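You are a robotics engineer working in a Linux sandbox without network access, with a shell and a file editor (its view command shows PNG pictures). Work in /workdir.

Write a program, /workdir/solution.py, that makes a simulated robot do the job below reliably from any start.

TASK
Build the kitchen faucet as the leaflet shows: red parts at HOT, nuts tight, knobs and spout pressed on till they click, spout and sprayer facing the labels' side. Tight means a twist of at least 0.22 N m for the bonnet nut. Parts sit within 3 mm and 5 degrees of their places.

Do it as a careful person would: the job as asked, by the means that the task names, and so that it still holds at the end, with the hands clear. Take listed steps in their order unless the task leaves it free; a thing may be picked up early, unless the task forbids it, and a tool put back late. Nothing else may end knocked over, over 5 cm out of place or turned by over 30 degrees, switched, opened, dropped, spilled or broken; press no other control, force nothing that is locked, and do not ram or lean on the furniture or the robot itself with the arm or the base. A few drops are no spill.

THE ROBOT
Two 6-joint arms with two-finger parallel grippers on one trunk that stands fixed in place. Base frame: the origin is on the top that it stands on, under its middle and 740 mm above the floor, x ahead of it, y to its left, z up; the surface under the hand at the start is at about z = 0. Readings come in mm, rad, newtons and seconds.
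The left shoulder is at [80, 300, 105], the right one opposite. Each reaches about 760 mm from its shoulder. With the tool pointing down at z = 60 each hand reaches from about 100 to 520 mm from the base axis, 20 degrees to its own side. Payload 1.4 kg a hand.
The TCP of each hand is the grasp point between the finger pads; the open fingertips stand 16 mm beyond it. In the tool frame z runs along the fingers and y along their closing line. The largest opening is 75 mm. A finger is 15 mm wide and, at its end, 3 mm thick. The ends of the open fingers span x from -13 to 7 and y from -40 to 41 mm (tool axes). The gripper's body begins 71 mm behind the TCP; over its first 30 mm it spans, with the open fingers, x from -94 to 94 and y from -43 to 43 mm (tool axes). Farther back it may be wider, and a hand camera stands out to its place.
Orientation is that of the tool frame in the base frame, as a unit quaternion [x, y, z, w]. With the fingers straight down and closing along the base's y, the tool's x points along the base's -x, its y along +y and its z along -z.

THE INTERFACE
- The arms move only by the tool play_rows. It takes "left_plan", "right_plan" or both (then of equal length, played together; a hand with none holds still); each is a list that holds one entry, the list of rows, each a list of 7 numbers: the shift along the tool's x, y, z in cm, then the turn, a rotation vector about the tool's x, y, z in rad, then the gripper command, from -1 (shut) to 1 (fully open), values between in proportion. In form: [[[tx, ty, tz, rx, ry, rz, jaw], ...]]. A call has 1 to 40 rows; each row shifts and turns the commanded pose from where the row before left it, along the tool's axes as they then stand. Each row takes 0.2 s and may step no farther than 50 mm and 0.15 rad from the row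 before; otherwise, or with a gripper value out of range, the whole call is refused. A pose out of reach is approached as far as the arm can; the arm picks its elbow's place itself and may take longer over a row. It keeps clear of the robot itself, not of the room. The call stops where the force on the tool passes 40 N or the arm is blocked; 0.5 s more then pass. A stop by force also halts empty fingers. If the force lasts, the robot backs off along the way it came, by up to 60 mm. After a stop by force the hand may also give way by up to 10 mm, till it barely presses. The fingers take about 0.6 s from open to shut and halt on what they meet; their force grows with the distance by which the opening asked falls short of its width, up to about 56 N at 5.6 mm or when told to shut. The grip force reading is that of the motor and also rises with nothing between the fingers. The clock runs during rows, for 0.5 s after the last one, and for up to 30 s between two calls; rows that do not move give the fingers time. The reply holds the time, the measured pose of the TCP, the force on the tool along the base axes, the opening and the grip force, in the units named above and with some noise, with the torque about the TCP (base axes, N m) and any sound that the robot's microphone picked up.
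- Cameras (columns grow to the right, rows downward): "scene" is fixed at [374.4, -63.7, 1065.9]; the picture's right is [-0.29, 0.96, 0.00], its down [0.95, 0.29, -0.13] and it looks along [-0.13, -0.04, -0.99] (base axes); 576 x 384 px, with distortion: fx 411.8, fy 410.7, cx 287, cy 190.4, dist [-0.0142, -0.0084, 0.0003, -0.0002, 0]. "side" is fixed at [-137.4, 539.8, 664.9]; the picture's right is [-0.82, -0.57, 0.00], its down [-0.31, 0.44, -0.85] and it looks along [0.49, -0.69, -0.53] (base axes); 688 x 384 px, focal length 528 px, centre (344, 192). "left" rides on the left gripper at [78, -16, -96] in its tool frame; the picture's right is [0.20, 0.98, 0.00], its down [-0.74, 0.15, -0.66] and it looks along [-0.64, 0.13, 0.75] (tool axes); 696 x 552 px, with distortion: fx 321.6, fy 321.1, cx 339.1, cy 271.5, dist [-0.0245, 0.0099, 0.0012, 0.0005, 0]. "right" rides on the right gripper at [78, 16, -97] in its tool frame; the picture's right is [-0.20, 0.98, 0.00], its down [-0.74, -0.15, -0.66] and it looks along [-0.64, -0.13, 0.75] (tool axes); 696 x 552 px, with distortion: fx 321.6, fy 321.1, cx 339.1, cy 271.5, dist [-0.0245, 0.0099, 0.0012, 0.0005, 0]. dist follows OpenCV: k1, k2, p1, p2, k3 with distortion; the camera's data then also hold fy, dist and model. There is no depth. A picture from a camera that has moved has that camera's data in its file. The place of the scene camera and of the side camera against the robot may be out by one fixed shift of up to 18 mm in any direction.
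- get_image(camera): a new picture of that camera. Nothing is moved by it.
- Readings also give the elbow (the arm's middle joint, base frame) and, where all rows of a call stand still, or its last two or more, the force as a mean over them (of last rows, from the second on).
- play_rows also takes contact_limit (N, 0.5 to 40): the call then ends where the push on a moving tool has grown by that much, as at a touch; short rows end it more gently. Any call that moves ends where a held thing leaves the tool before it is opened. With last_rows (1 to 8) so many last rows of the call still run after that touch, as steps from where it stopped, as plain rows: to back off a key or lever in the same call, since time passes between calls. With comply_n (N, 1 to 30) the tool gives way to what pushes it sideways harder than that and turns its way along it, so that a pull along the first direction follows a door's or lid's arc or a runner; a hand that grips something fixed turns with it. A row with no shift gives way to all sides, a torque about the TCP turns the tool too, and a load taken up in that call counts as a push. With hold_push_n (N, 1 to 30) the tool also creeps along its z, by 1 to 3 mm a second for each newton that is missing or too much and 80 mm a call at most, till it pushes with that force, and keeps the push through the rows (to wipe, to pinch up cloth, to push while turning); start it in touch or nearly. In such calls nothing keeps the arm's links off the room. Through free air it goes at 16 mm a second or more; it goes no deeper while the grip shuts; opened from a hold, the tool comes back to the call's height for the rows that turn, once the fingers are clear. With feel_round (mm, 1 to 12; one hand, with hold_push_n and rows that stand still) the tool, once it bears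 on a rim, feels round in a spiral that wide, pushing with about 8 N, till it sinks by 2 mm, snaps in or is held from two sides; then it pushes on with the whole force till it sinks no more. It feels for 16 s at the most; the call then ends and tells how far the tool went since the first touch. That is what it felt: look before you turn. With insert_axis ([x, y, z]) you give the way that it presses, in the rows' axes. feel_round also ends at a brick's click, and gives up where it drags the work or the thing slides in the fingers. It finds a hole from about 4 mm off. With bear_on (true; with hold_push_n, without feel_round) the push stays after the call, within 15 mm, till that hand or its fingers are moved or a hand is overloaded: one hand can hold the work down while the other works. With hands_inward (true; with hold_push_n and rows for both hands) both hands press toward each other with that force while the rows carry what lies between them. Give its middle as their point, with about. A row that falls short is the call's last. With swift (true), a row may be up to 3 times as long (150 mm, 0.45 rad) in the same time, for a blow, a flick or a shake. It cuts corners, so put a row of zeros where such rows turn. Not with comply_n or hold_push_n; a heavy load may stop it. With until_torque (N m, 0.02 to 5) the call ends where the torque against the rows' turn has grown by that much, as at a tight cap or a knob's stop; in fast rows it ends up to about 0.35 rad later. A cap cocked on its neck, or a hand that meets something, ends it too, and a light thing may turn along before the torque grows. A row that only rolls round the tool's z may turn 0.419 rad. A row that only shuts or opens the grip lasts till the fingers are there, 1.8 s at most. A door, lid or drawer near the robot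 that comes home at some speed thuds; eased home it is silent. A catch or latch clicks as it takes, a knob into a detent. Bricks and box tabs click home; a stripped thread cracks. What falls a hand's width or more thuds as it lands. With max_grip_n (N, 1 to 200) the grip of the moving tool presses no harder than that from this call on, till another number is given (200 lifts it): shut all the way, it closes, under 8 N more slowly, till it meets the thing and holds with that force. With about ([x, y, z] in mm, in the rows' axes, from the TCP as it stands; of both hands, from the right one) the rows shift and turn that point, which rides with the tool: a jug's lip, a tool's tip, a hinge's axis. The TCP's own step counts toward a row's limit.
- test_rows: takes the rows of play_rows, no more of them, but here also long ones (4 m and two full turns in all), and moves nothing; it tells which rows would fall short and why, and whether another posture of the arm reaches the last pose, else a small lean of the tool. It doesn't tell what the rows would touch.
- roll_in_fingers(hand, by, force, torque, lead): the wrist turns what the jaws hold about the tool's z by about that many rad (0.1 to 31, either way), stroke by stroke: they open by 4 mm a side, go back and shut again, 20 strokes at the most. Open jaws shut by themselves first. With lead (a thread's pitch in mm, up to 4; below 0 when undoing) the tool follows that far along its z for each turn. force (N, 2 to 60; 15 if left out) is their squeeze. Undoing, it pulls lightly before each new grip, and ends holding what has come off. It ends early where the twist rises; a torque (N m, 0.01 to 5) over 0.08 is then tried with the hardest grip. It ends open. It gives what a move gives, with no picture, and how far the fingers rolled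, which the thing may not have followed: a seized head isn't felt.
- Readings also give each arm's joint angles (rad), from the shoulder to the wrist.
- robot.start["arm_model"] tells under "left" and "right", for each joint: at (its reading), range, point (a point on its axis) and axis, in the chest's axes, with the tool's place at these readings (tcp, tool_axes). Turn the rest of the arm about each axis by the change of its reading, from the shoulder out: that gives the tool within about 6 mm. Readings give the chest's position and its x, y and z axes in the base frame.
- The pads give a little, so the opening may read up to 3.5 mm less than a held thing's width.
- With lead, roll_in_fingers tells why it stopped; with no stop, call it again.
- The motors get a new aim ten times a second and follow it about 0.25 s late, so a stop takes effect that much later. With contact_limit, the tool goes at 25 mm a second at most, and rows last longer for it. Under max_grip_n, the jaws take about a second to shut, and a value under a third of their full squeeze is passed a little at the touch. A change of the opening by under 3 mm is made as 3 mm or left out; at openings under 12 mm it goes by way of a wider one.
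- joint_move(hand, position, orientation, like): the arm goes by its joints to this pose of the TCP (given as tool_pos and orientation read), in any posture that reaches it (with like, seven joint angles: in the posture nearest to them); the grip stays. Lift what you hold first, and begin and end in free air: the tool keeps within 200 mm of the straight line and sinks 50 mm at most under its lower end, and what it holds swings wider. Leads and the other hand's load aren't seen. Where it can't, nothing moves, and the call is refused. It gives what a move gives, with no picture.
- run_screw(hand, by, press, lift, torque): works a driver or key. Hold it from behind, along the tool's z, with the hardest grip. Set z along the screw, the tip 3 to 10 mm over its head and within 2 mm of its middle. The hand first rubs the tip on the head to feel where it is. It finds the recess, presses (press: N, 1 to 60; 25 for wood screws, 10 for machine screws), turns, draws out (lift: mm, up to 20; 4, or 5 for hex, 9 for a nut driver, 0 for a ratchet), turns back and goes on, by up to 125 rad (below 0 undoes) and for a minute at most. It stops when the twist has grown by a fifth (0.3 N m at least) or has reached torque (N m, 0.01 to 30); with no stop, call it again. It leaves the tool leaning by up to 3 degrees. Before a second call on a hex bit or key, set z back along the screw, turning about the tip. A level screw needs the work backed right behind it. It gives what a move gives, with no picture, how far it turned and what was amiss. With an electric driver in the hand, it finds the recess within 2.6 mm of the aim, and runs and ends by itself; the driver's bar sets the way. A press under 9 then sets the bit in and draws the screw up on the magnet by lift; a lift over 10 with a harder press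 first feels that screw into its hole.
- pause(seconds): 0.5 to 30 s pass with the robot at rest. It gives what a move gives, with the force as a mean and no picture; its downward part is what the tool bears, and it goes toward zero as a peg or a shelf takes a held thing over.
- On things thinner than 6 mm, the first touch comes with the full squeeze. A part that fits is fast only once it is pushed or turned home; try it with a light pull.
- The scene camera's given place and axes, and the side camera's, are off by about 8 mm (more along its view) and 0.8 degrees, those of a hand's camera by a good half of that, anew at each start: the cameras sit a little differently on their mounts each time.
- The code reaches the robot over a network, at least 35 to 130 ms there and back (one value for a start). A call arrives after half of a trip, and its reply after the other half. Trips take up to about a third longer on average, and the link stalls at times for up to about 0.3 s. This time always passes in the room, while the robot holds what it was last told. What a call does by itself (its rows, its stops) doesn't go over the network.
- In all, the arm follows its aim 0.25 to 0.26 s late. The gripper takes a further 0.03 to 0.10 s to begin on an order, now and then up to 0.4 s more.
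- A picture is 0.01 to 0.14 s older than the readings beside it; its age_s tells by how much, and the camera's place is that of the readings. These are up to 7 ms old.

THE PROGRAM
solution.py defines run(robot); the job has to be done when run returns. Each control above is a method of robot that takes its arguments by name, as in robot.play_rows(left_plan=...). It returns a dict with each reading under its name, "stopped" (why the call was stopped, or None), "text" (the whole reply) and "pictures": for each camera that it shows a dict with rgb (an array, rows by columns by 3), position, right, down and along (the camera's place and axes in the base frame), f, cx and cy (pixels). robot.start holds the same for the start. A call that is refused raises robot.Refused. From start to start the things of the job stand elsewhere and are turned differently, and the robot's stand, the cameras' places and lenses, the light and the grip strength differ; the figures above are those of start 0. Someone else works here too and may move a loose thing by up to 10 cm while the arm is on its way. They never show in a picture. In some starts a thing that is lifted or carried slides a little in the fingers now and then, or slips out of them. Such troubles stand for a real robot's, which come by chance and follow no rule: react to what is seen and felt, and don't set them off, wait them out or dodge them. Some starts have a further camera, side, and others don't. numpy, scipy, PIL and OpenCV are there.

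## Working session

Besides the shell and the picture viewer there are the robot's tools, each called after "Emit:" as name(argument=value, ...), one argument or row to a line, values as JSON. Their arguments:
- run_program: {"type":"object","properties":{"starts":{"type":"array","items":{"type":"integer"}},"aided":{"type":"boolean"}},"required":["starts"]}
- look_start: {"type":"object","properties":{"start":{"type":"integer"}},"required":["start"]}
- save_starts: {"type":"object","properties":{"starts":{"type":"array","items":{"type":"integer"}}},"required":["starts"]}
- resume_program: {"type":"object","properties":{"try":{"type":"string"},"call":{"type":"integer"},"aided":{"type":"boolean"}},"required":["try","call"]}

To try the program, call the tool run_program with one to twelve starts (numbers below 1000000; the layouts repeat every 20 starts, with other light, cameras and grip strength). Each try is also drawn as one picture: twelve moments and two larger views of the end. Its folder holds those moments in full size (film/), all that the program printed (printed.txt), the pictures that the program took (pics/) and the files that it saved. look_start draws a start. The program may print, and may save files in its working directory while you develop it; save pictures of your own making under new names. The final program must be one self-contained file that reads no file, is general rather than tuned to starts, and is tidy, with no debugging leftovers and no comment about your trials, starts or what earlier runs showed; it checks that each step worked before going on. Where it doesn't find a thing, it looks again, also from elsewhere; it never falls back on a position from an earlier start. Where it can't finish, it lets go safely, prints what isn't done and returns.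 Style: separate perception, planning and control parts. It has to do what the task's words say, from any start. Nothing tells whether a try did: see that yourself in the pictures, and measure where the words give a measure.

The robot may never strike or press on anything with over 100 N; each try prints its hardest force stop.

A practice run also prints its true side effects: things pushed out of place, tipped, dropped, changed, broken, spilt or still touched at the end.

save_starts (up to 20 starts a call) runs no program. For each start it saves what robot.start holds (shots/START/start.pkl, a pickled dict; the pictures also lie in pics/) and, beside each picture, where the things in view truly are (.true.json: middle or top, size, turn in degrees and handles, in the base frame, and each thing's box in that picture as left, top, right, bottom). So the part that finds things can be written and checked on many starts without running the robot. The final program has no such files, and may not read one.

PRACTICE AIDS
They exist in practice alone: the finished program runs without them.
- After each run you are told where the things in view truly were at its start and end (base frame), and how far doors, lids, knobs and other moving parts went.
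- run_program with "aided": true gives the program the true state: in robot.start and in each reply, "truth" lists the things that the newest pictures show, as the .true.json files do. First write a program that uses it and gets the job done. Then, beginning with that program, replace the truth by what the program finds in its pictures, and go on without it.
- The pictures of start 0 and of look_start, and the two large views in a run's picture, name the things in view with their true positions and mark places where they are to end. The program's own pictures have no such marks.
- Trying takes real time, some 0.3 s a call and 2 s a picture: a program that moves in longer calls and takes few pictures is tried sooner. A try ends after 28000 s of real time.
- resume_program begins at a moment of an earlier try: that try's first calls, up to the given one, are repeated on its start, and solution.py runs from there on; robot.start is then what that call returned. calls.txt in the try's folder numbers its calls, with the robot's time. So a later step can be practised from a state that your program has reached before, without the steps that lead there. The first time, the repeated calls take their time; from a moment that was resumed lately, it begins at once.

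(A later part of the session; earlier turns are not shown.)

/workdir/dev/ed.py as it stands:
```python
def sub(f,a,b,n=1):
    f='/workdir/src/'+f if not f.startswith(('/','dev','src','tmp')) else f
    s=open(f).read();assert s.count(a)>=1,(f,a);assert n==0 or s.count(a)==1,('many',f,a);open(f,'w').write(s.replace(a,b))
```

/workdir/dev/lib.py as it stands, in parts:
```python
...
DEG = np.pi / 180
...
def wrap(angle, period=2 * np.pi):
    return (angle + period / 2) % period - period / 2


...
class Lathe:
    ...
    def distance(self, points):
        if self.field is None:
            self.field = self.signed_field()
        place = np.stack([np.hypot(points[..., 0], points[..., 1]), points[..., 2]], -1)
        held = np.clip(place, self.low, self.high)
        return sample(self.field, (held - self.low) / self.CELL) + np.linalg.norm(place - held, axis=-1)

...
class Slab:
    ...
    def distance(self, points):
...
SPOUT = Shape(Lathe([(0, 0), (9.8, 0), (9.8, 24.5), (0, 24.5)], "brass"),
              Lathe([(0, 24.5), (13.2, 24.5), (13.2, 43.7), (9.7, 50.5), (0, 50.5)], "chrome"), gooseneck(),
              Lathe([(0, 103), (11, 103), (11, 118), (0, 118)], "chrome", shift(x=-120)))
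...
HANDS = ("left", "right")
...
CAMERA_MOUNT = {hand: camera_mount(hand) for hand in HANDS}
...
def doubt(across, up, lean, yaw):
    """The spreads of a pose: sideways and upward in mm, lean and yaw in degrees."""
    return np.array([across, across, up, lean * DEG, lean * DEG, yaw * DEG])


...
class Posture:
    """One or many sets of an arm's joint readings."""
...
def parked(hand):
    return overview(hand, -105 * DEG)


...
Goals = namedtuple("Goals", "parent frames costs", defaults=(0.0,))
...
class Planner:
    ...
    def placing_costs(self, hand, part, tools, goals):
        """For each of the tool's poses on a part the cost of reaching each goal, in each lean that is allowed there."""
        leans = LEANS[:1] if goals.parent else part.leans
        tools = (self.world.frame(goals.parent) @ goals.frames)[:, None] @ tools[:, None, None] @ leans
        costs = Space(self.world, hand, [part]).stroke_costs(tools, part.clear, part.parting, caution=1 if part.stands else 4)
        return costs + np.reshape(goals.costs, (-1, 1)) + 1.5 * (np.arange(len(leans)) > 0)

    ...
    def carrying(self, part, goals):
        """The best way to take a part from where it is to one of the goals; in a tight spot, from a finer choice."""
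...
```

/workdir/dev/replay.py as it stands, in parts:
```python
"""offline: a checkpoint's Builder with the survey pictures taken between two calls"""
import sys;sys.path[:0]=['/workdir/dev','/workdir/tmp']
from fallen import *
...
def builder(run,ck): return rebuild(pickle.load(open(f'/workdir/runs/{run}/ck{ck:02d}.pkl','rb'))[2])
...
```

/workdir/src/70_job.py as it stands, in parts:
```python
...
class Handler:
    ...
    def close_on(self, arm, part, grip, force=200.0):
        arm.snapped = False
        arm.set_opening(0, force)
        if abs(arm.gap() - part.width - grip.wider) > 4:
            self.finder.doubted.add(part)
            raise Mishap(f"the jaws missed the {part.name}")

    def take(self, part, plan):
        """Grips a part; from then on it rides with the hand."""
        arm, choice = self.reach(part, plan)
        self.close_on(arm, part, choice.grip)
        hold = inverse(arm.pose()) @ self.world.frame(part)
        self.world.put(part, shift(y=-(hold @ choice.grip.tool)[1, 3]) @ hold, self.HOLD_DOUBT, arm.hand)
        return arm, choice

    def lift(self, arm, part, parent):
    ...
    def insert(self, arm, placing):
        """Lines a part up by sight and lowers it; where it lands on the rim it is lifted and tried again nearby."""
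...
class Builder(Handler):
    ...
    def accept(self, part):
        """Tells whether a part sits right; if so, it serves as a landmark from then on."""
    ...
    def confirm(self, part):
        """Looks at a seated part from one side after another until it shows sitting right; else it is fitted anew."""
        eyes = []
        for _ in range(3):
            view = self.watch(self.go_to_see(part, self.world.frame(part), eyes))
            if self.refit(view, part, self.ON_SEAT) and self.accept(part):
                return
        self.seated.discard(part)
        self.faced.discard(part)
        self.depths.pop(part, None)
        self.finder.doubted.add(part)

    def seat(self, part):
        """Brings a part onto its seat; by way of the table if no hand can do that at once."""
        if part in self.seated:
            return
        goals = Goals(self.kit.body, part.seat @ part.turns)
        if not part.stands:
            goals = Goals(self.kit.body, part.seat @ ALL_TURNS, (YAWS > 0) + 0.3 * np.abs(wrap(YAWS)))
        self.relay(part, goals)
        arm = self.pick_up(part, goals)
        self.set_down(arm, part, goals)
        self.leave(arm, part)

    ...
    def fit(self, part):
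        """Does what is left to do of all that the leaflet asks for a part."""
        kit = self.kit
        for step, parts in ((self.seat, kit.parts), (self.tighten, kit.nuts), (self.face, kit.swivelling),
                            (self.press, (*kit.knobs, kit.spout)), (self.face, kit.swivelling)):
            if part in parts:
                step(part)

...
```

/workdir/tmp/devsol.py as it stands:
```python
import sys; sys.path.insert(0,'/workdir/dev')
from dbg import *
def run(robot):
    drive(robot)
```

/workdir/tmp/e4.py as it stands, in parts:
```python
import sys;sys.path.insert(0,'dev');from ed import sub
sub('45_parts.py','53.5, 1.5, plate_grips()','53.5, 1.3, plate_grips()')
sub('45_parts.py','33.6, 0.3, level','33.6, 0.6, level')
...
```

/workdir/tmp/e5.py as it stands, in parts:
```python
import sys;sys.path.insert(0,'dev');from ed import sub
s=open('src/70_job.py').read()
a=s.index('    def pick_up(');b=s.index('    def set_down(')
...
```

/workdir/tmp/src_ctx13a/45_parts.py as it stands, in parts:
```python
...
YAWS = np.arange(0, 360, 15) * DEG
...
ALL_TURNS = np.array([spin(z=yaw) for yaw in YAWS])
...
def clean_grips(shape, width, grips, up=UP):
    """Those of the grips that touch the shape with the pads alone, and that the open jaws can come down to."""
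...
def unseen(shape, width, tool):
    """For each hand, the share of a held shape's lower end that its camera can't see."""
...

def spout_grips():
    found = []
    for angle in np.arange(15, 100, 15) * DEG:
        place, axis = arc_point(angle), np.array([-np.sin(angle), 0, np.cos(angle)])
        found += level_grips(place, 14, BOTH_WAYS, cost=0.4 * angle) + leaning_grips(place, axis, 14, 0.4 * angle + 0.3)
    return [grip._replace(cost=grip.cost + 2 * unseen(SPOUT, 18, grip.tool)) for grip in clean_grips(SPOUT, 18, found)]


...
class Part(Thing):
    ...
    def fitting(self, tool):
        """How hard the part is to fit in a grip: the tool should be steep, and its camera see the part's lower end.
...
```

```bash
cd /workdir && cat > tmp/e1.py <<'E'
import sys;sys.path.insert(0,'dev')
from ed import sub
sub('45_parts.py','''def spout_grips():
    found = []
''','''def spout_grips():
    """A camera right above the arc shows little else, which makes the spout hard to fit."""
    def blinded(tool):
        return SPOUT.distance(np.array([tool @ CAMERA_MOUNT[hand] for hand in HANDS])[:, :3, 3], 40) < 32

    found = []
''')
sub('45_parts.py','''    return [grip._replace(cost=grip.cost + 2 * unseen(SPOUT, 18, grip.tool)) for grip in clean_grips(SPOUT, 18, found)]
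''','''    return [grip._replace(cost=grip.cost + 2 * unseen(SPOUT, 18, grip.tool), fitting=1.5 * blinded(grip.tool))
            for grip in clean_grips(SPOUT, 18, found)]
''')
sub('70_job.py','''until it shows sitting right; else it is fitted anew."""''','''until it shows sitting right; else it is in doubt."""''')
sub('70_job.py','''                return
        self.seated.discard(part)
        self.faced.discard(part)
        self.depths.pop(part, None)
        self.finder.doubted.add(part)

    def seat(self, part):
        """Brings a part onto its seat; by way of the table if no hand can do that at once."""
        if part in self.seated:
            return
''','''                return
        self.finder.doubted.add(part)

    def seat(self, part):
        """Brings a part onto its seat, unless it is there; by way of the table if no hand can do that at once."""
        if part in self.seated and self.accept(part):
            return
        self.seated.discard(part)
        self.faced.discard(part)
        self.depths.pop(part, None)
''')
sub('70_job.py','''                if part in self.seated:
                    self.confirm(part)
''','''                if part in self.seated and part in self.world.things:
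                    self.confirm(part)
''')
E
python3 tmp/e1.py && python3 build.py && cat > tmp/b2.py <<'E'
import sys;sys.path[:0]=['/workdir/dev']
from replay import *
import time,glob
for run in sys.argv[1:]:
    try: B=builder(run,12)
    except Exception as e: print(run,'ERR',repr(e));continue
    W,P,K=B.world,B.planner,B.kit
    for g in HANDS: W.postures[g]=Posture(g,parked(g));W.gaps[g]=75.
    part=K.spout
    goals=Goals(K.body,part.seat@ALL_TURNS,(YAWS>0)+0.3*np.abs(wrap(YAWS)))
    out=[]
    for k in (1,0):
        if not k:
            for h in HANDS: part.grips.fitting[h]=part.grips.fitting[h]*0
        c=P.carrying(part,goals);T=c.grip.tool
        costs=P.placing_costs(c.hand,part,T[None],goals)[0]
        out.append('%.1f %s %s z%s yaw %d'%(c.cost,c.hand[0],np.round(T[:3,3]),np.round(T[:3,2],2),wrap(YAWS[costs.argmin()])/DEG))
    print(run,' || '.join(out),flush=True)
E
OMP_NUM_THREADS=1 python3 tmp/b2.py $(cd runs; ls -d 043* 044* 045* 046* 047*) 2>&1 | cut -c1-200
```

```text
043_start524 ERR FileNotFoundError(2, 'No such file or directory')
044_start526 1.4 r [ -9.   0. 151.] z[ 0.5   0.   -0.87] yaw 0 || 1.0 r [ -3.   0. 136.] z[ 0.5   0.   -0.87] yaw 0
044_start527 2.5 r [-31.  -0. 171.] z[ 0.43  0.25 -0.87] yaw 0 || 1.2 r [ -3.   0. 136.] z[ 0.5   0.   -0.87] yaw 0
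044_start528 2.1 r [-31.  -0. 171.] z[ 0.43  0.25 -0.87] yaw 0 || 2.1 r [-31.  -0. 171.] z[ 0.43  0.25 -0.87] yaw 0
044_start529 2.5 r [ -1.  -0. 136.] z[-0.5   0.   -0.87] yaw -120 || 2.5 r [ -1.  -0. 136.] z[-0.5   0.   -0.87] yaw -120
044_start530 2.0 r [-18.  -0. 162.] z[ 0.3   0.17 -0.94] yaw 0 || 2.0 r [-18.  -0. 162.] z[ 0.3   0.17 -0.94] yaw 0
044_start531 3.7 r [ -7.  -0. 149.] z[-0.43  0.25 -0.87] yaw -90 || 3.7 r [ -7.  -0. 149.] z[-0.43  0.25 -0.87] yaw -90
045_start601 1.5 r [ -9.   0. 151.] z[ 0.5   0.   -0.87] yaw 0 || 1.1 r [ -3.   0. 136.] z[ 0.5   0.   -0.87] yaw 0
045_start603 3.8 r [ -7.  -0. 149.] z[-0.43  0.25 -0.87] yaw -90 || 3.8 r [ -7.  -0. 149.] z[-0.43  0.25 -0.87] yaw -90
045_start604 3.7 r [ -7.  -0. 149.] z[-0.43  0.25 -0.87] yaw -90 || 3.7 r [ -7.  -0. 149.] z[-0.43  0.25 -0.87] yaw -90
045_start606 1.4 r [ -9.   0. 151.] z[ 0.5   0.   -0.87] yaw 0 || 1.1 r [ -3.   0. 136.] z[ 0.5   0.   -0.87] yaw 0
045_start608 2.2 r [-31.  -0. 171.] z[ 0.43  0.25 -0.87] yaw 0 || 2.2 r [-31.  -0. 171.] z[ 0.43  0.25 -0.87] yaw 0
045_start619 ERR FileNotFoundError(2, 'No such file or directory')
046_start639 1.8 r [-31.  -0. 171.] z[ 0.43  0.25 -0.87] yaw 0 || 1.0 r [ -3.   0. 136.] z[ 0.5   0.   -0.87] yaw 0
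046_start640 1.9 r [-31.  -0. 171.] z[ 0.43  0.25 -0.87] yaw 0 || 1.9 r [-31.  -0. 171.] z[ 0.43  0.25 -0.87] yaw 0
046_start642 4.0 r [ -7.  -0. 149.] z[-0.43  0.25 -0.87] yaw -104 || 4.0 r [ -7.  -0. 149.] z[-0.43  0.25 -0.87] yaw -104
046_start645 1.8 r [-31.  -0. 171.] z[ 0.43  0.25 -0.87] yaw 0 || 1.8 r [-31.  -0. 171.] z[ 0.43  0.25 -0.87] yaw 0
046_start647 2.3 r [ -3.   0. 136.] z[ 0.5   0.   -0.87] yaw 0 || 0.8 r [ -3.   0. 136.] z[ 0.5   0.   -0.87] yaw 0
046_start649 2.5 r [ -1.  -0. 136.] z[-0.5   0.   -0.87] yaw -120 || 2.5 r [ -1.  -0. 136.] z[-0.5   0.   -0.87] yaw -120
047_start650 2.0 r [-18.  -0. 162.] z[ 0.3   0.17 -0.94] yaw 0 || 2.0 r [-18.  -0. 162.] z[ 0.3   0.17 -0.94] yaw 0
047_start651 3.6 r [ -7.  -0. 149.] z[-0.43  0.25 -0.87] yaw -90 || 3.6 r [ -7.  -0. 149.] z[-0.43  0.25 -0.87] yaw -90
047_start652 2.5 r [ -1.  -0. 136.] z[-0.5   0.   -0.87] yaw -120 || 2.5 r [ -1.  -0. 136.] z[-0.5   0.   -0.87] yaw -120
047_start653 1.0 r [ -9.   0. 151.] z[ 0.5   0.   -0.87] yaw 0 || 0.7 r [ -3.   0. 136.] z[ 0.5   0.   -0.87] yaw 0
047_start654 1.8 r [-31.  -0. 171.] z[ 0.43  0.25 -0.87] yaw 0 || 1.8 r [-31.  -0. 171.] z[ 0.43  0.25 -0.87] yaw 0
047_start655 1.8 r [-31.  -0. 171.] z[ 0.43  0.25 -0.87] yaw 0 || 1.8 r [-31.  -0. 171.] z[ 0.43  0.25 -0.87] yaw 0
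```

```bash
cd /workdir && cp tmp/devsol.py solution.py
```

```text
(no output)
```

Emit:
run_program(
  starts=[801,806,807,813,815,819],
)

```text
start 801: the program ran to its end; ended at 1025 s after 588 calls; force stops 0; side effects: none; picture: runs/051_start801/film.png
truly, at the start (base frame, mm): deck plate middle [294.0, -220.0, 13.0], turned -97.0 degrees; red cartridge middle [228.0, -32.0, 27.0], turned -85.0 degrees; blue cartridge middle [173.0, 104.0, 27.0], turned -179.0 degrees; spout ring middle [247.0, -477.0, 8.0], turned 165.0 degrees; side sprayer middle [167.0, -465.0, 60.0], turned 69.0 degrees; bonnet nut middle [192.0, -113.0, 6.0], turned 23.0 degrees; red knob middle [450.0, -18.0, 19.0], turned 15.0 degrees; bonnet nut middle [169.0, -44.0, 6.0], turned 59.0 degrees; blue knob middle [529.0, 84.0, 19.0], turned -4.0 degrees; spout middle [422.0, -382.0, 101.0], turned -161.0 degrees; panel cover middle [345.0, 245.0, 30.0], turned -180.0 degrees; cover rest middle [345.0, 245.0, 9.0], turned -90.0 degrees; faucet leaflet middle [606.0, -306.0, 133.0], turned -90.0 degrees; parts holder middle [390.0, -458.0, 15.0], turned -71.0 degrees; panel leaflet middle [614.0, 520.0, 133.0], turned -90.0 degrees
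truly, at the end (base frame, mm): deck plate middle [375.0, -194.0, 58.0], turned -90.0 degrees; blue cartridge middle [375.0, -296.0, 80.0], turned 87.0 degrees; spout ring middle [375.0, -194.0, 78.0], turned -106.0 degrees; side sprayer middle [369.0, -367.0, 89.0], turned -90.0 degrees; bonnet nut middle [375.0, -297.0, 77.0], turned -176.0 degrees; red knob middle [375.0, -93.0, 107.0], turned 30.0 degrees; bonnet nut middle [375.0, -93.0, 77.0], turned 82.0 degrees; blue knob middle [375.0, -296.0, 107.0], turned -95.0 degrees; spout middle [316.0, -195.0, 149.0], turned -90.0 degrees; parts holder middle [389.0, -458.0, 15.0], turned -71.0 degrees
DONE surveys 1 |

start 806: the program ran to its end; ended at 3870 s after 1909 calls; force stops 0; side effects: faucet holder tipped; picture: runs/051_start806/film.png
truly, at the start (base frame, mm): deck plate middle [255.0, -90.0, 13.0], turned -91.0 degrees; red cartridge middle [136.0, -14.0, 27.0], turned 162.0 degrees; blue cartridge middle [312.0, -138.0, 27.0], turned 3.0 degrees; spout ring middle [156.0, -229.0, 8.0], turned 108.0 degrees; side sprayer middle [271.0, -384.0, 66.0], turned -12.0 degrees; bonnet nut middle [277.0, 113.0, 6.0], turned 63.0 degrees; red knob middle [350.0, 92.0, 19.0], turned -63.0 degrees; bonnet nut middle [359.0, 214.0, 6.0], turned 15.0 degrees; blue knob middle [438.0, 207.0, 19.0], turned -39.0 degrees; spout middle [359.0, -287.0, 101.0], turned -162.0 degrees; panel cover middle [345.0, 345.0, 30.0], turned -180.0 degrees; cover rest middle [345.0, 345.0, 9.0], turned -90.0 degrees; faucet leaflet middle [569.0, -179.0, 133.0], turned -96.0 degrees; parts holder middle [325.0, -362.0, 15.0], turned -72.0 degrees; panel leaflet middle [614.0, 620.0, 133.0],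 turned -90.0 degrees
truly, at the end (base frame, mm): deck plate middle [376.0, -96.0, 58.0], turned -90.0 degrees; red cartridge middle [375.0, 7.0, 80.0], turned -93.0 degrees; blue cartridge middle [375.0, -197.0, 80.0], turned 88.0 degrees; spout ring middle [375.0, -95.0, 78.0], turned -147.0 degrees; side sprayer middle [297.0, -270.0, 36.0], turned -25.0 degrees; bonnet nut middle [375.0, -197.0, 77.0], turned 104.0 degrees; red knob middle [375.0, 7.0, 107.0], turned -35.0 degrees; bonnet nut middle [375.0, 7.0, 77.0], turned 64.0 degrees; blue knob middle [375.0, -197.0, 107.0], turned 100.0 degrees; spout middle [316.0, -95.0, 149.0], turned -90.0 degrees; parts holder middle [324.0, -341.0, 36.0], turned 64.0 degrees; panel cover middle [344.0, 346.0, 30.0], turned -179.0 degrees
FAILED at [9] surveys 22 | blue cartridge: the blue cartridge does not go into its place | blue cartridge: stopped in row 4 (right hand): the held thing left the tool; the commanded pose is now the mea | blue cartridge: the blue cartridge does not go into its place | blue cartridge: the blue cartridge does not go into its place | bonnet nut: the fingers met something at the bonnet nut | blue knob: stopped in row 12 (left hand): the held thing

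start 807: the program ran to its end; ended at 1044 s after 572 calls; force stops 0; side effects: none; picture: runs/051_start807/film.png
truly, at the start (base frame, mm): deck plate middle [230.0, -209.0, 13.0], turned 64.0 degrees; red cartridge middle [431.0, -298.0, 27.0], turned 175.0 degrees; blue cartridge middle [162.0, 53.0, 27.0], turned -27.0 degrees; spout ring middle [73.0, -462.0, 8.0], turned -96.0 degrees; side sprayer middle [424.0, -627.0, 60.0], turned -159.0 degrees; bonnet nut middle [109.0, -97.0, 6.0], turned 112.0 degrees; red knob middle [355.0, -42.0, 19.0], turned -84.0 degrees; bonnet nut middle [266.0, -2.0, 6.0], turned 82.0 degrees; blue knob middle [491.0, -58.0, 19.0], turned 115.0 degrees; spout middle [374.0, -484.0, 101.0], turned 173.0 degrees; panel cover middle [345.0, 145.0, 30.0], turned -180.0 degrees; cover rest middle [345.0, 145.0, 9.0], turned -90.0 degrees; faucet leaflet middle [614.0, -325.0, 133.0], turned -90.0 degrees; panel leaflet middle [614.0, 420.0, 133.0], turned -90.0 degrees; parts holder middle [312.0, -537.0, 15.0], turned -97.0 degrees
truly, at the end (base frame, mm): deck plate middle [375.0, -294.0, 58.0], turned -90.0 degrees; red cartridge middle [375.0, -193.0, 80.0], turned 87.0 degrees; blue cartridge middle [375.0, -396.0, 80.0], turned -92.0 degrees; spout ring middle [374.0, -295.0, 78.0], turned -107.0 degrees; side sprayer middle [370.0, -467.0, 89.0], turned -89.0 degrees; bonnet nut middle [375.0, -397.0, 77.0], turned -98.0 degrees; red knob middle [375.0, -193.0, 107.0], turned -112.0 degrees; bonnet nut middle [375.0, -193.0, 77.0], turned 137.0 degrees; blue knob middle [375.0, -396.0, 107.0], turned 39.0 degrees; spout middle [316.0, -295.0, 149.0], turned -90.0 degrees; parts holder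 middle [315.0, -540.0, 15.0], turned -97.0 degrees
DONE surveys 2 |

start 813: the program ran to its end; ended at 1094 s after 581 calls; force stops 0; side effects: none; picture: runs/051_start813/film.png
truly, at the start (base frame, mm): deck plate middle [162.0, -111.0, 13.0], turned 75.0 degrees; red cartridge middle [420.0, -16.0, 27.0], turned 169.0 degrees; blue cartridge middle [78.0, 52.0, 27.0], turned 8.0 degrees; spout ring middle [175.0, -294.0, 8.0], turned 78.0 degrees; side sprayer middle [338.0, -497.0, 60.0], turned 112.0 degrees; bonnet nut middle [197.0, 79.0, 6.0], turned -71.0 degrees; red knob middle [397.0, 55.0, 19.0], turned 148.0 degrees; bonnet nut middle [133.0, 152.0, 6.0], turned -9.0 degrees; blue knob middle [283.0, 151.0, 19.0], turned -145.0 degrees; spout middle [363.0, -332.0, 101.0], turned -160.0 degrees; panel cover middle [295.0, 295.0, 30.0], turned -180.0 degrees; cover rest middle [295.0, 295.0, 9.0], turned -90.0 degrees; parts holder middle [332.0, -408.0, 15.0], turned -70.0 degrees; faucet leaflet middle [568.0, -135.0, 133.0], turned -90.0 degrees; panel leaflet middle [564.0, 570.0, 133.0], turned -90.0 degrees
truly, at the end (base frame, mm): deck plate middle [325.0, -146.0, 58.0], turned 90.0 degrees; red cartridge middle [325.0, -43.0, 80.0], turned 88.0 degrees; blue cartridge middle [325.0, -246.0, 80.0], turned 87.0 degrees; spout ring middle [325.0, -145.0, 78.0], turned -147.0 degrees; side sprayer middle [319.0, -317.0, 89.0], turned -90.0 degrees; bonnet nut middle [325.0, -247.0, 77.0], turned -35.0 degrees; red knob middle [325.0, -43.0, 107.0], turned 132.0 degrees; bonnet nut middle [325.0, -43.0, 77.0], turned 4.0 degrees; blue knob middle [325.0, -246.0, 107.0], turned 95.0 degrees; spout middle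 [266.0, -145.0, 149.0], turned -90.0 degrees; parts holder middle [332.0, -405.0, 15.0], turned -70.0 degrees; panel cover middle [295.0, 295.0, 30.0], turned -180.0 degrees
DONE surveys 2 |

start 815: the program ran to its end; ended at 1042 s after 547 calls; force stops 0; side effects: none; picture: runs/051_start815/film.png
truly, at the start (base frame, mm): deck plate middle [428.0, -89.0, 13.0], turned -90.0 degrees; red cartridge middle [170.0, -229.0, 27.0], turned -54.0 degrees; blue cartridge middle [139.0, -62.0, 27.0], turned -158.0 degrees; spout ring middle [207.0, -331.0, 8.0], turned -70.0 degrees; side sprayer middle [344.0, -447.0, 60.0], turned 136.0 degrees; bonnet nut middle [214.0, -45.0, 6.0], turned -2.0 degrees; red knob middle [394.0, 107.0, 19.0], turned 172.0 degrees; bonnet nut middle [119.0, 109.0, 6.0], turned -130.0 degrees; blue knob middle [502.0, 206.0, 19.0], turned -161.0 degrees; spout middle [390.0, -329.0, 101.0], turned -180.0 degrees; panel cover middle [295.0, 345.0, 30.0], turned -180.0 degrees; cover rest middle [295.0, 345.0, 9.0], turned -90.0 degrees; parts holder middle [335.0, -390.0, 15.0], turned -90.0 degrees; panel leaflet middle [564.0, 620.0, 133.0], turned -90.0 degrees; faucet leaflet middle [564.0, -125.0, 133.0], turned -90.0 degrees
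truly, at the end (base frame, mm): deck plate middle [325.0, -96.0, 58.0], turned -90.0 degrees; red cartridge middle [325.0, 6.0, 80.0], turned 87.0 degrees; blue cartridge middle [325.0, -197.0, 80.0], turned 88.0 degrees; spout ring middle [325.0, -95.0, 78.0], turned 65.0 degrees; side sprayer middle [320.0, -267.0, 89.0], turned -90.0 degrees; bonnet nut middle [325.0, -197.0, 77.0], turned 33.0 degrees; red knob middle [325.0, 6.0, 107.0], turned 52.0 degrees; bonnet nut middle [325.0, 7.0, 77.0], turned 172.0 degrees; blue knob middle [325.0, -197.0, 107.0], turned 153.0 degrees; spout middle [266.0, -96.0, 149.0], turned -89.0 degrees; panel cover middle [295.0, 345.0, 30.0], turned -180.0 degrees; cover rest middle [295.0, 345.0, 9.0], turned -90.0 degrees; parts holder middle [335.0, -390.0, 15.0], turned -90.0 degrees
DONE surveys 1 |

start 819: the program ran to its end; ended at 1289 s after 652 calls; force stops 0; side effects: none; picture: runs/051_start819/film.png
truly, at the start (base frame, mm): deck plate middle [271.0, -187.0, 13.0], turned -96.0 degrees; red cartridge middle [156.0, -175.0, 27.0], turned -41.0 degrees; blue cartridge middle [175.0, -54.0, 27.0], turned 123.0 degrees; spout ring middle [151.0, -301.0, 8.0], turned 90.0 degrees; side sprayer middle [178.0, -443.0, 66.0], turned -55.0 degrees; bonnet nut middle [171.0, 19.0, 6.0], turned -28.0 degrees; red knob middle [423.0, -21.0, 19.0], turned -102.0 degrees; bonnet nut middle [165.0, 99.0, 6.0], turned 177.0 degrees; blue knob middle [538.0, 32.0, 19.0], turned 58.0 degrees; spout middle [308.0, -431.0, 101.0], turned 155.0 degrees; panel cover middle [345.0, 245.0, 30.0], turned -180.0 degrees; cover rest middle [345.0, 245.0, 9.0], turned -90.0 degrees; faucet leaflet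 middle [571.0, -295.0, 133.0], turned -93.0 degrees; parts holder middle [232.0, -463.0, 15.0], turned -115.0 degrees; panel leaflet middle [614.0, 520.0, 133.0], turned -90.0 degrees
truly, at the end (base frame, mm): deck plate middle [376.0, -195.0, 58.0], turned -90.0 degrees; blue cartridge middle [375.0, -297.0, 80.0], turned 88.0 degrees; spout ring middle [374.0, -195.0, 78.0], turned -75.0 degrees; side sprayer middle [370.0, -367.0, 89.0], turned -90.0 degrees; bonnet nut middle [375.0, -297.0, 77.0], turned 117.0 degrees; red knob middle [375.0, -93.0, 107.0], turned -71.0 degrees; bonnet nut middle [375.0, -93.0, 77.0], turned -142.0 degrees; blue knob middle [375.0, -297.0, 107.0], turned 3.0 degrees; spout middle [316.0, -195.0, 149.0], turned -90.0 degrees; parts holder middle [233.0, -463.0, 15.0], turned -115.0 degrees
DONE surveys 4 | bonnet nut: stopped in row 11 (right hand): the held thing left the tool; the commanded pose is now the measur
```

```bash
cd /workdir; grep -n "STEP\|!!\|reached\|  down\|  plan\|drawn\|>>.*\(left the\|thud\|heard\)" runs/051_start806/log.txt | cut -c1-190
```

```text
1:[0 0s] STEP 0 deck plate
14:[42 101s]  reached deck plate right cost 0.9 pitch 10 head 89 lean 10 [-0.0 -1.2 21.5] goal None miss [1.0 0.4 1.5]
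26:[57 120s]   down deck plate [374.8 -95.7 44.7] tilt 0 is 1 pitch 10
31:[62 125s] STEP 1 red cartridge
39:[73 156s]  reached red cartridge left cost 0.5 pitch 20 head -109 lean 20 [2.3 -0.0 49.8] goal None miss [-0.7 -0.2 0.3]
51:[87 176s]   down red cartridge [374.9 6.0 52.7] tilt 0 is 0 pitch 19
56:[92 181s] STEP 2 blue cartridge
65:[104 208s]  reached blue cartridge right cost 1.5 pitch 30 head -13 lean 30 [2.4 2.4 49.6] goal None miss [3.5 1.6 3.0]
77:[128 245s] !! blue cartridge: the blue cartridge does not go into its place
82:[133 252s]   down blue cartridge [240.0 -160.0 0.0] tilt 0 is 0 pitch 29
90:[144 265s]  reached blue cartridge right cost 0.7 pitch 20 head -58 lean 20 [2.2 0.6 49.8] goal None miss [0.7 -0.8 0.9]
94:[148 270s]   >> stopped in row 4 (right hand): the held thing left the tool; the commanded pose is now the measured one
95:[148 270s] !! blue cartridge: stopped in row 4 (right hand): the held thing left the tool; the commanded pose is now the measured one
112:[190 377s]   plan blue cartridge -> body right 10.2 0s
113:[190 377s]   plan blue cartridge -> table right 2.9 25s
114:[190 377s]   plan blue cartridge -> table right 2.9 24s
117:[192 410s]   plan blue cartridge -> table right 2.8 22s
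121:[196 436s]  reached blue cartridge right cost 2.8 pitch 48 head 81 lean -42 [-6.5 0.0 52.7] goal None miss [-0.6 -1.0 -1.0]
127:[204 449s]   down blue cartridge [240.0 -60.0 0.0] tilt 0 is 1 pitch 43
153:[261 621s]  reached blue cartridge right cost 0.6 pitch 20 head -0 lean 20 [2.3 -0.0 49.8] goal None miss [-0.5 1.3 0.3]
224:[365 779s] !! blue cartridge: the blue cartridge does not go into its place
229:[371 787s]   down blue cartridge [240.0 -160.0 0.0] tilt 0 is 0 pitch 21
237:[382 799s]  reached blue cartridge right cost 0.6 pitch 20 head 1 lean 20 [2.3 -0.0 49.8] goal None miss [-0.0 -0.4 0.1]
306:[478 936s] !! blue cartridge: the blue cartridge does not go into its place
312:[485 947s]   down blue cartridge [240.0 -160.0 0.0] tilt 0 is 0 pitch 19
320:[497 959s]  reached blue cartridge right cost 0.6 pitch 20 head 96 lean 20 [2.3 -0.0 49.8] goal None miss [0.4 0.2 -0.9]
386:[606 1115s]   down blue cartridge [374.7 -196.8 52.7] tilt 0 is 1 pitch 21
391:[612 1122s] STEP 3 bonnet nut
398:[620 1135s]  reached bonnet nut right cost 1.3 pitch 30 head -0 lean 30 [-5.8 0.0 19.6] goal None miss [-0.8 0.6 2.1]
414:[637 1160s]   down bonnet nut [374.7 -196.8 76.5] tilt 0 is 0 pitch 24
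428:[650 1176s] !! bonnet nut: the fingers met something at the bonnet nut
449:[695 1266s]  reached bonnet nut right cost 4.4 pitch 20 head 45 lean 20 [-2.8 -2.8 19.8] goal -1.0471975511965979 miss [-0.5 -0.7 1.0]
516:[802 1444s] STEP 4 bonnet nut
520:[806 1462s] !! bonnet nut: the bonnet nut is not where it was
544:[857 1601s]  reached bonnet nut left cost 1.2 pitch 20 head -105 lean 20 [1.0 3.9 19.8] goal None miss [0.5 0.2 0.6]
555:[869 1614s]   down bonnet nut [374.5 6.1 76.5] tilt 0 is 1 pitch 21
568:[885 1638s]  reached bonnet nut left cost 1.8 pitch 10 head 60 lean 10 [-1.0 -1.8 19.5] goal -3.403392041388943 miss [0.1 0.1 2.2]
596:[927 1754s] STEP 5 red knob
603:[935 1770s]  reached red knob left cost 0.5 pitch 20 head -74 lean 20 [-0.5 1.9 24.8] goal None miss [-0.4 -1.0 0.7]
616:[951 1792s]   down red knob [374.5 6.1 90.0] tilt 0 is 0 pitch 20
628:[964 1807s]  reached red knob left cost 0.2 pitch 21 head -45 lean 20 [-0.5 1.9 24.8] goal None miss [0.8 -0.7 -3.3]
632:[968 1812s]   >> heard: snap
640:[975 1820s] STEP 6 blue knob
646:[981 1829s]  reached blue knob left cost 1.3 pitch 46 head 15 lean 46 [-4.0 -1.1 23.2] goal None miss [-0.3 -0.8 0.7]
654:[991 1840s] !! blue knob: the blue knob is not where it was
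676:[1038 1972s]  reached blue knob left cost 1.3 pitch 47 head 45 lean 46 [-2.9 -2.9 23.2] goal None miss [-0.8 0.3 -0.2]
680:[1042 1979s]   >> heard: thud, thud | stopped in row 12 (left hand): the held thing left the tool; the commanded pose is now the measured one
681:[1042 1979s] !! blue knob: stopped in row 12 (left hand): the held thing left the tool; the commanded pose is now the measured one
698:[1085 2093s]   plan blue knob -> body left 10.4 0s
699:[1085 2093s]   plan blue knob -> table left 5.3 7s
700:[1085 2093s]   plan blue knob -> table left 5.3 7s
703:[1087 2126s]   plan blue knob -> table left 5.2 7s
707:[1092 2138s]  reached blue knob left cost 5.2 pitch 0 head 4 lean -90 [-5.7 -0.0 17.5] goal None miss [0.2 -0.1 4.8]
713:[1099 2148s]   down blue knob [237.6 60.0 23.8] tilt 90 is 90 pitch 0
731:[1143 2271s]   plan blue knob -> body left 2.0 0s
732:[1143 2271s]   plan blue knob -> body left 2.0 0s
736:[1149 2311s]   plan blue knob -> body left 1.9 0s
742:[1155 2320s]  reached blue knob left cost 1.9 pitch 36 head -180 lean 54 [-4.6 0.0 22.1] goal None miss [0.3 1.1 -1.1]
746:[1159 2325s]   >> stopped in row 4 (left hand): the held thing left the tool; the commanded pose is now the measured one
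747:[1159 2325s] !! blue knob: stopped in row 4 (left hand): the held thing left the tool; the commanded pose is now the measured one
765:[1207 2459s]   plan blue knob -> body left 2.6 0s
766:[1207 2459s]   plan blue knob -> body left 2.6 0s
770:[1213 2503s]   plan blue knob -> body left 2.5 0s
774:[1217 2507s]  reached blue knob left cost 2.5 pitch 30 head 112 lean 60 [-4.9 0.0 21.0] goal None miss [-0.4 0.2 -2.4]
828:[1308 2646s] !! blue knob: the blue knob does not go into its place
832:[1313 2657s]   down blue knob [257.6 -140.0 23.8] tilt 90 is 90 pitch 18
851:[1358 2782s]   plan blue knob -> body right 2.1 0s
852:[1358 2782s]   plan blue knob -> body right 2.1 0s
856:[1364 2822s]   plan blue knob -> body right 2.0 0s
860:[1368 2826s]  reached blue knob right cost 2.0 pitch 36 head 178 lean 54 [-4.6 0.0 22.1] goal None miss [-1.0 -0.2 -1.1]
873:[1384 2852s]   down blue knob [374.3 -198.1 90.1] tilt 0 is 0 pitch 57
885:[1396 2871s]  reached blue knob right cost 0.5 pitch 0 head 120 lean -0 [0.0 0.0 23.7] goal None miss [0.5 0.1 -1.2]
889:[1400 2876s]   >> heard: snap
897:[1407 2883s] STEP 7 spout ring
911:[1448 2976s]  reached spout ring right cost 1.7 pitch 0 head -16 lean -0 [0.0 0.0 18.7] goal None miss [-0.3 -0.1 -0.3]
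924:[1465 3000s]   down spout ring [374.4 -96.5 70.0] tilt 0 is 1 pitch 2
929:[1470 3005s] STEP 8 spout
944:[1510 3118s]   plan spout -> body right 7.9 2s
945:[1510 3118s]   plan spout -> table right 7.8 4s
946:[1510 3118s]   plan spout -> body right 7.9 2s
950:[1515 3162s]   plan spout -> body right 5.9 2s
953:[1517 3171s]   plan spout -> body right 5.9 2s
957:[1521 3178s]  reached spout right cost 5.9 pitch 22 head 9 lean 52 [-89.4 -8.3 175.8] goal None miss [-1.2 0.1 0.8]
971:[1536 3200s]   down spout [374.3 -96.6 55.5] tilt 0 is 0 pitch 67
984:[1550 3217s]  reached spout right cost 0.6 pitch 22 head -1 lean 20 [-2.6 0.0 136.3] goal None miss [-1.2 -0.4 -0.3]
988:[1554 3222s]   >> heard: snap
997:[1562 3231s] STEP 9 side sprayer
1004:[1595 3285s] !! side sprayer: the side sprayer is not to be seen
1013:[1629 3349s] !! side sprayer: the side sprayer is not to be seen
1022:[1665 3417s] !! side sprayer: the side sprayer is not to be seen
1031:[1699 3480s] !! side sprayer: the side sprayer is not to be seen
1040:[1735 3547s] !! side sprayer: the side sprayer is not to be seen
1049:[1769 3609s] !! side sprayer: the side sprayer is not to be seen
1058:[1805 3678s] !! side sprayer: the side sprayer is not to be seen
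1067:[1839 3740s] !! side sprayer: the side sprayer is not to be seen
1076:[1875 3807s] !! side sprayer: the side sprayer is not to be seen
1085:[1909 3870s] !! side sprayer: the side sprayer is not to be seen
```

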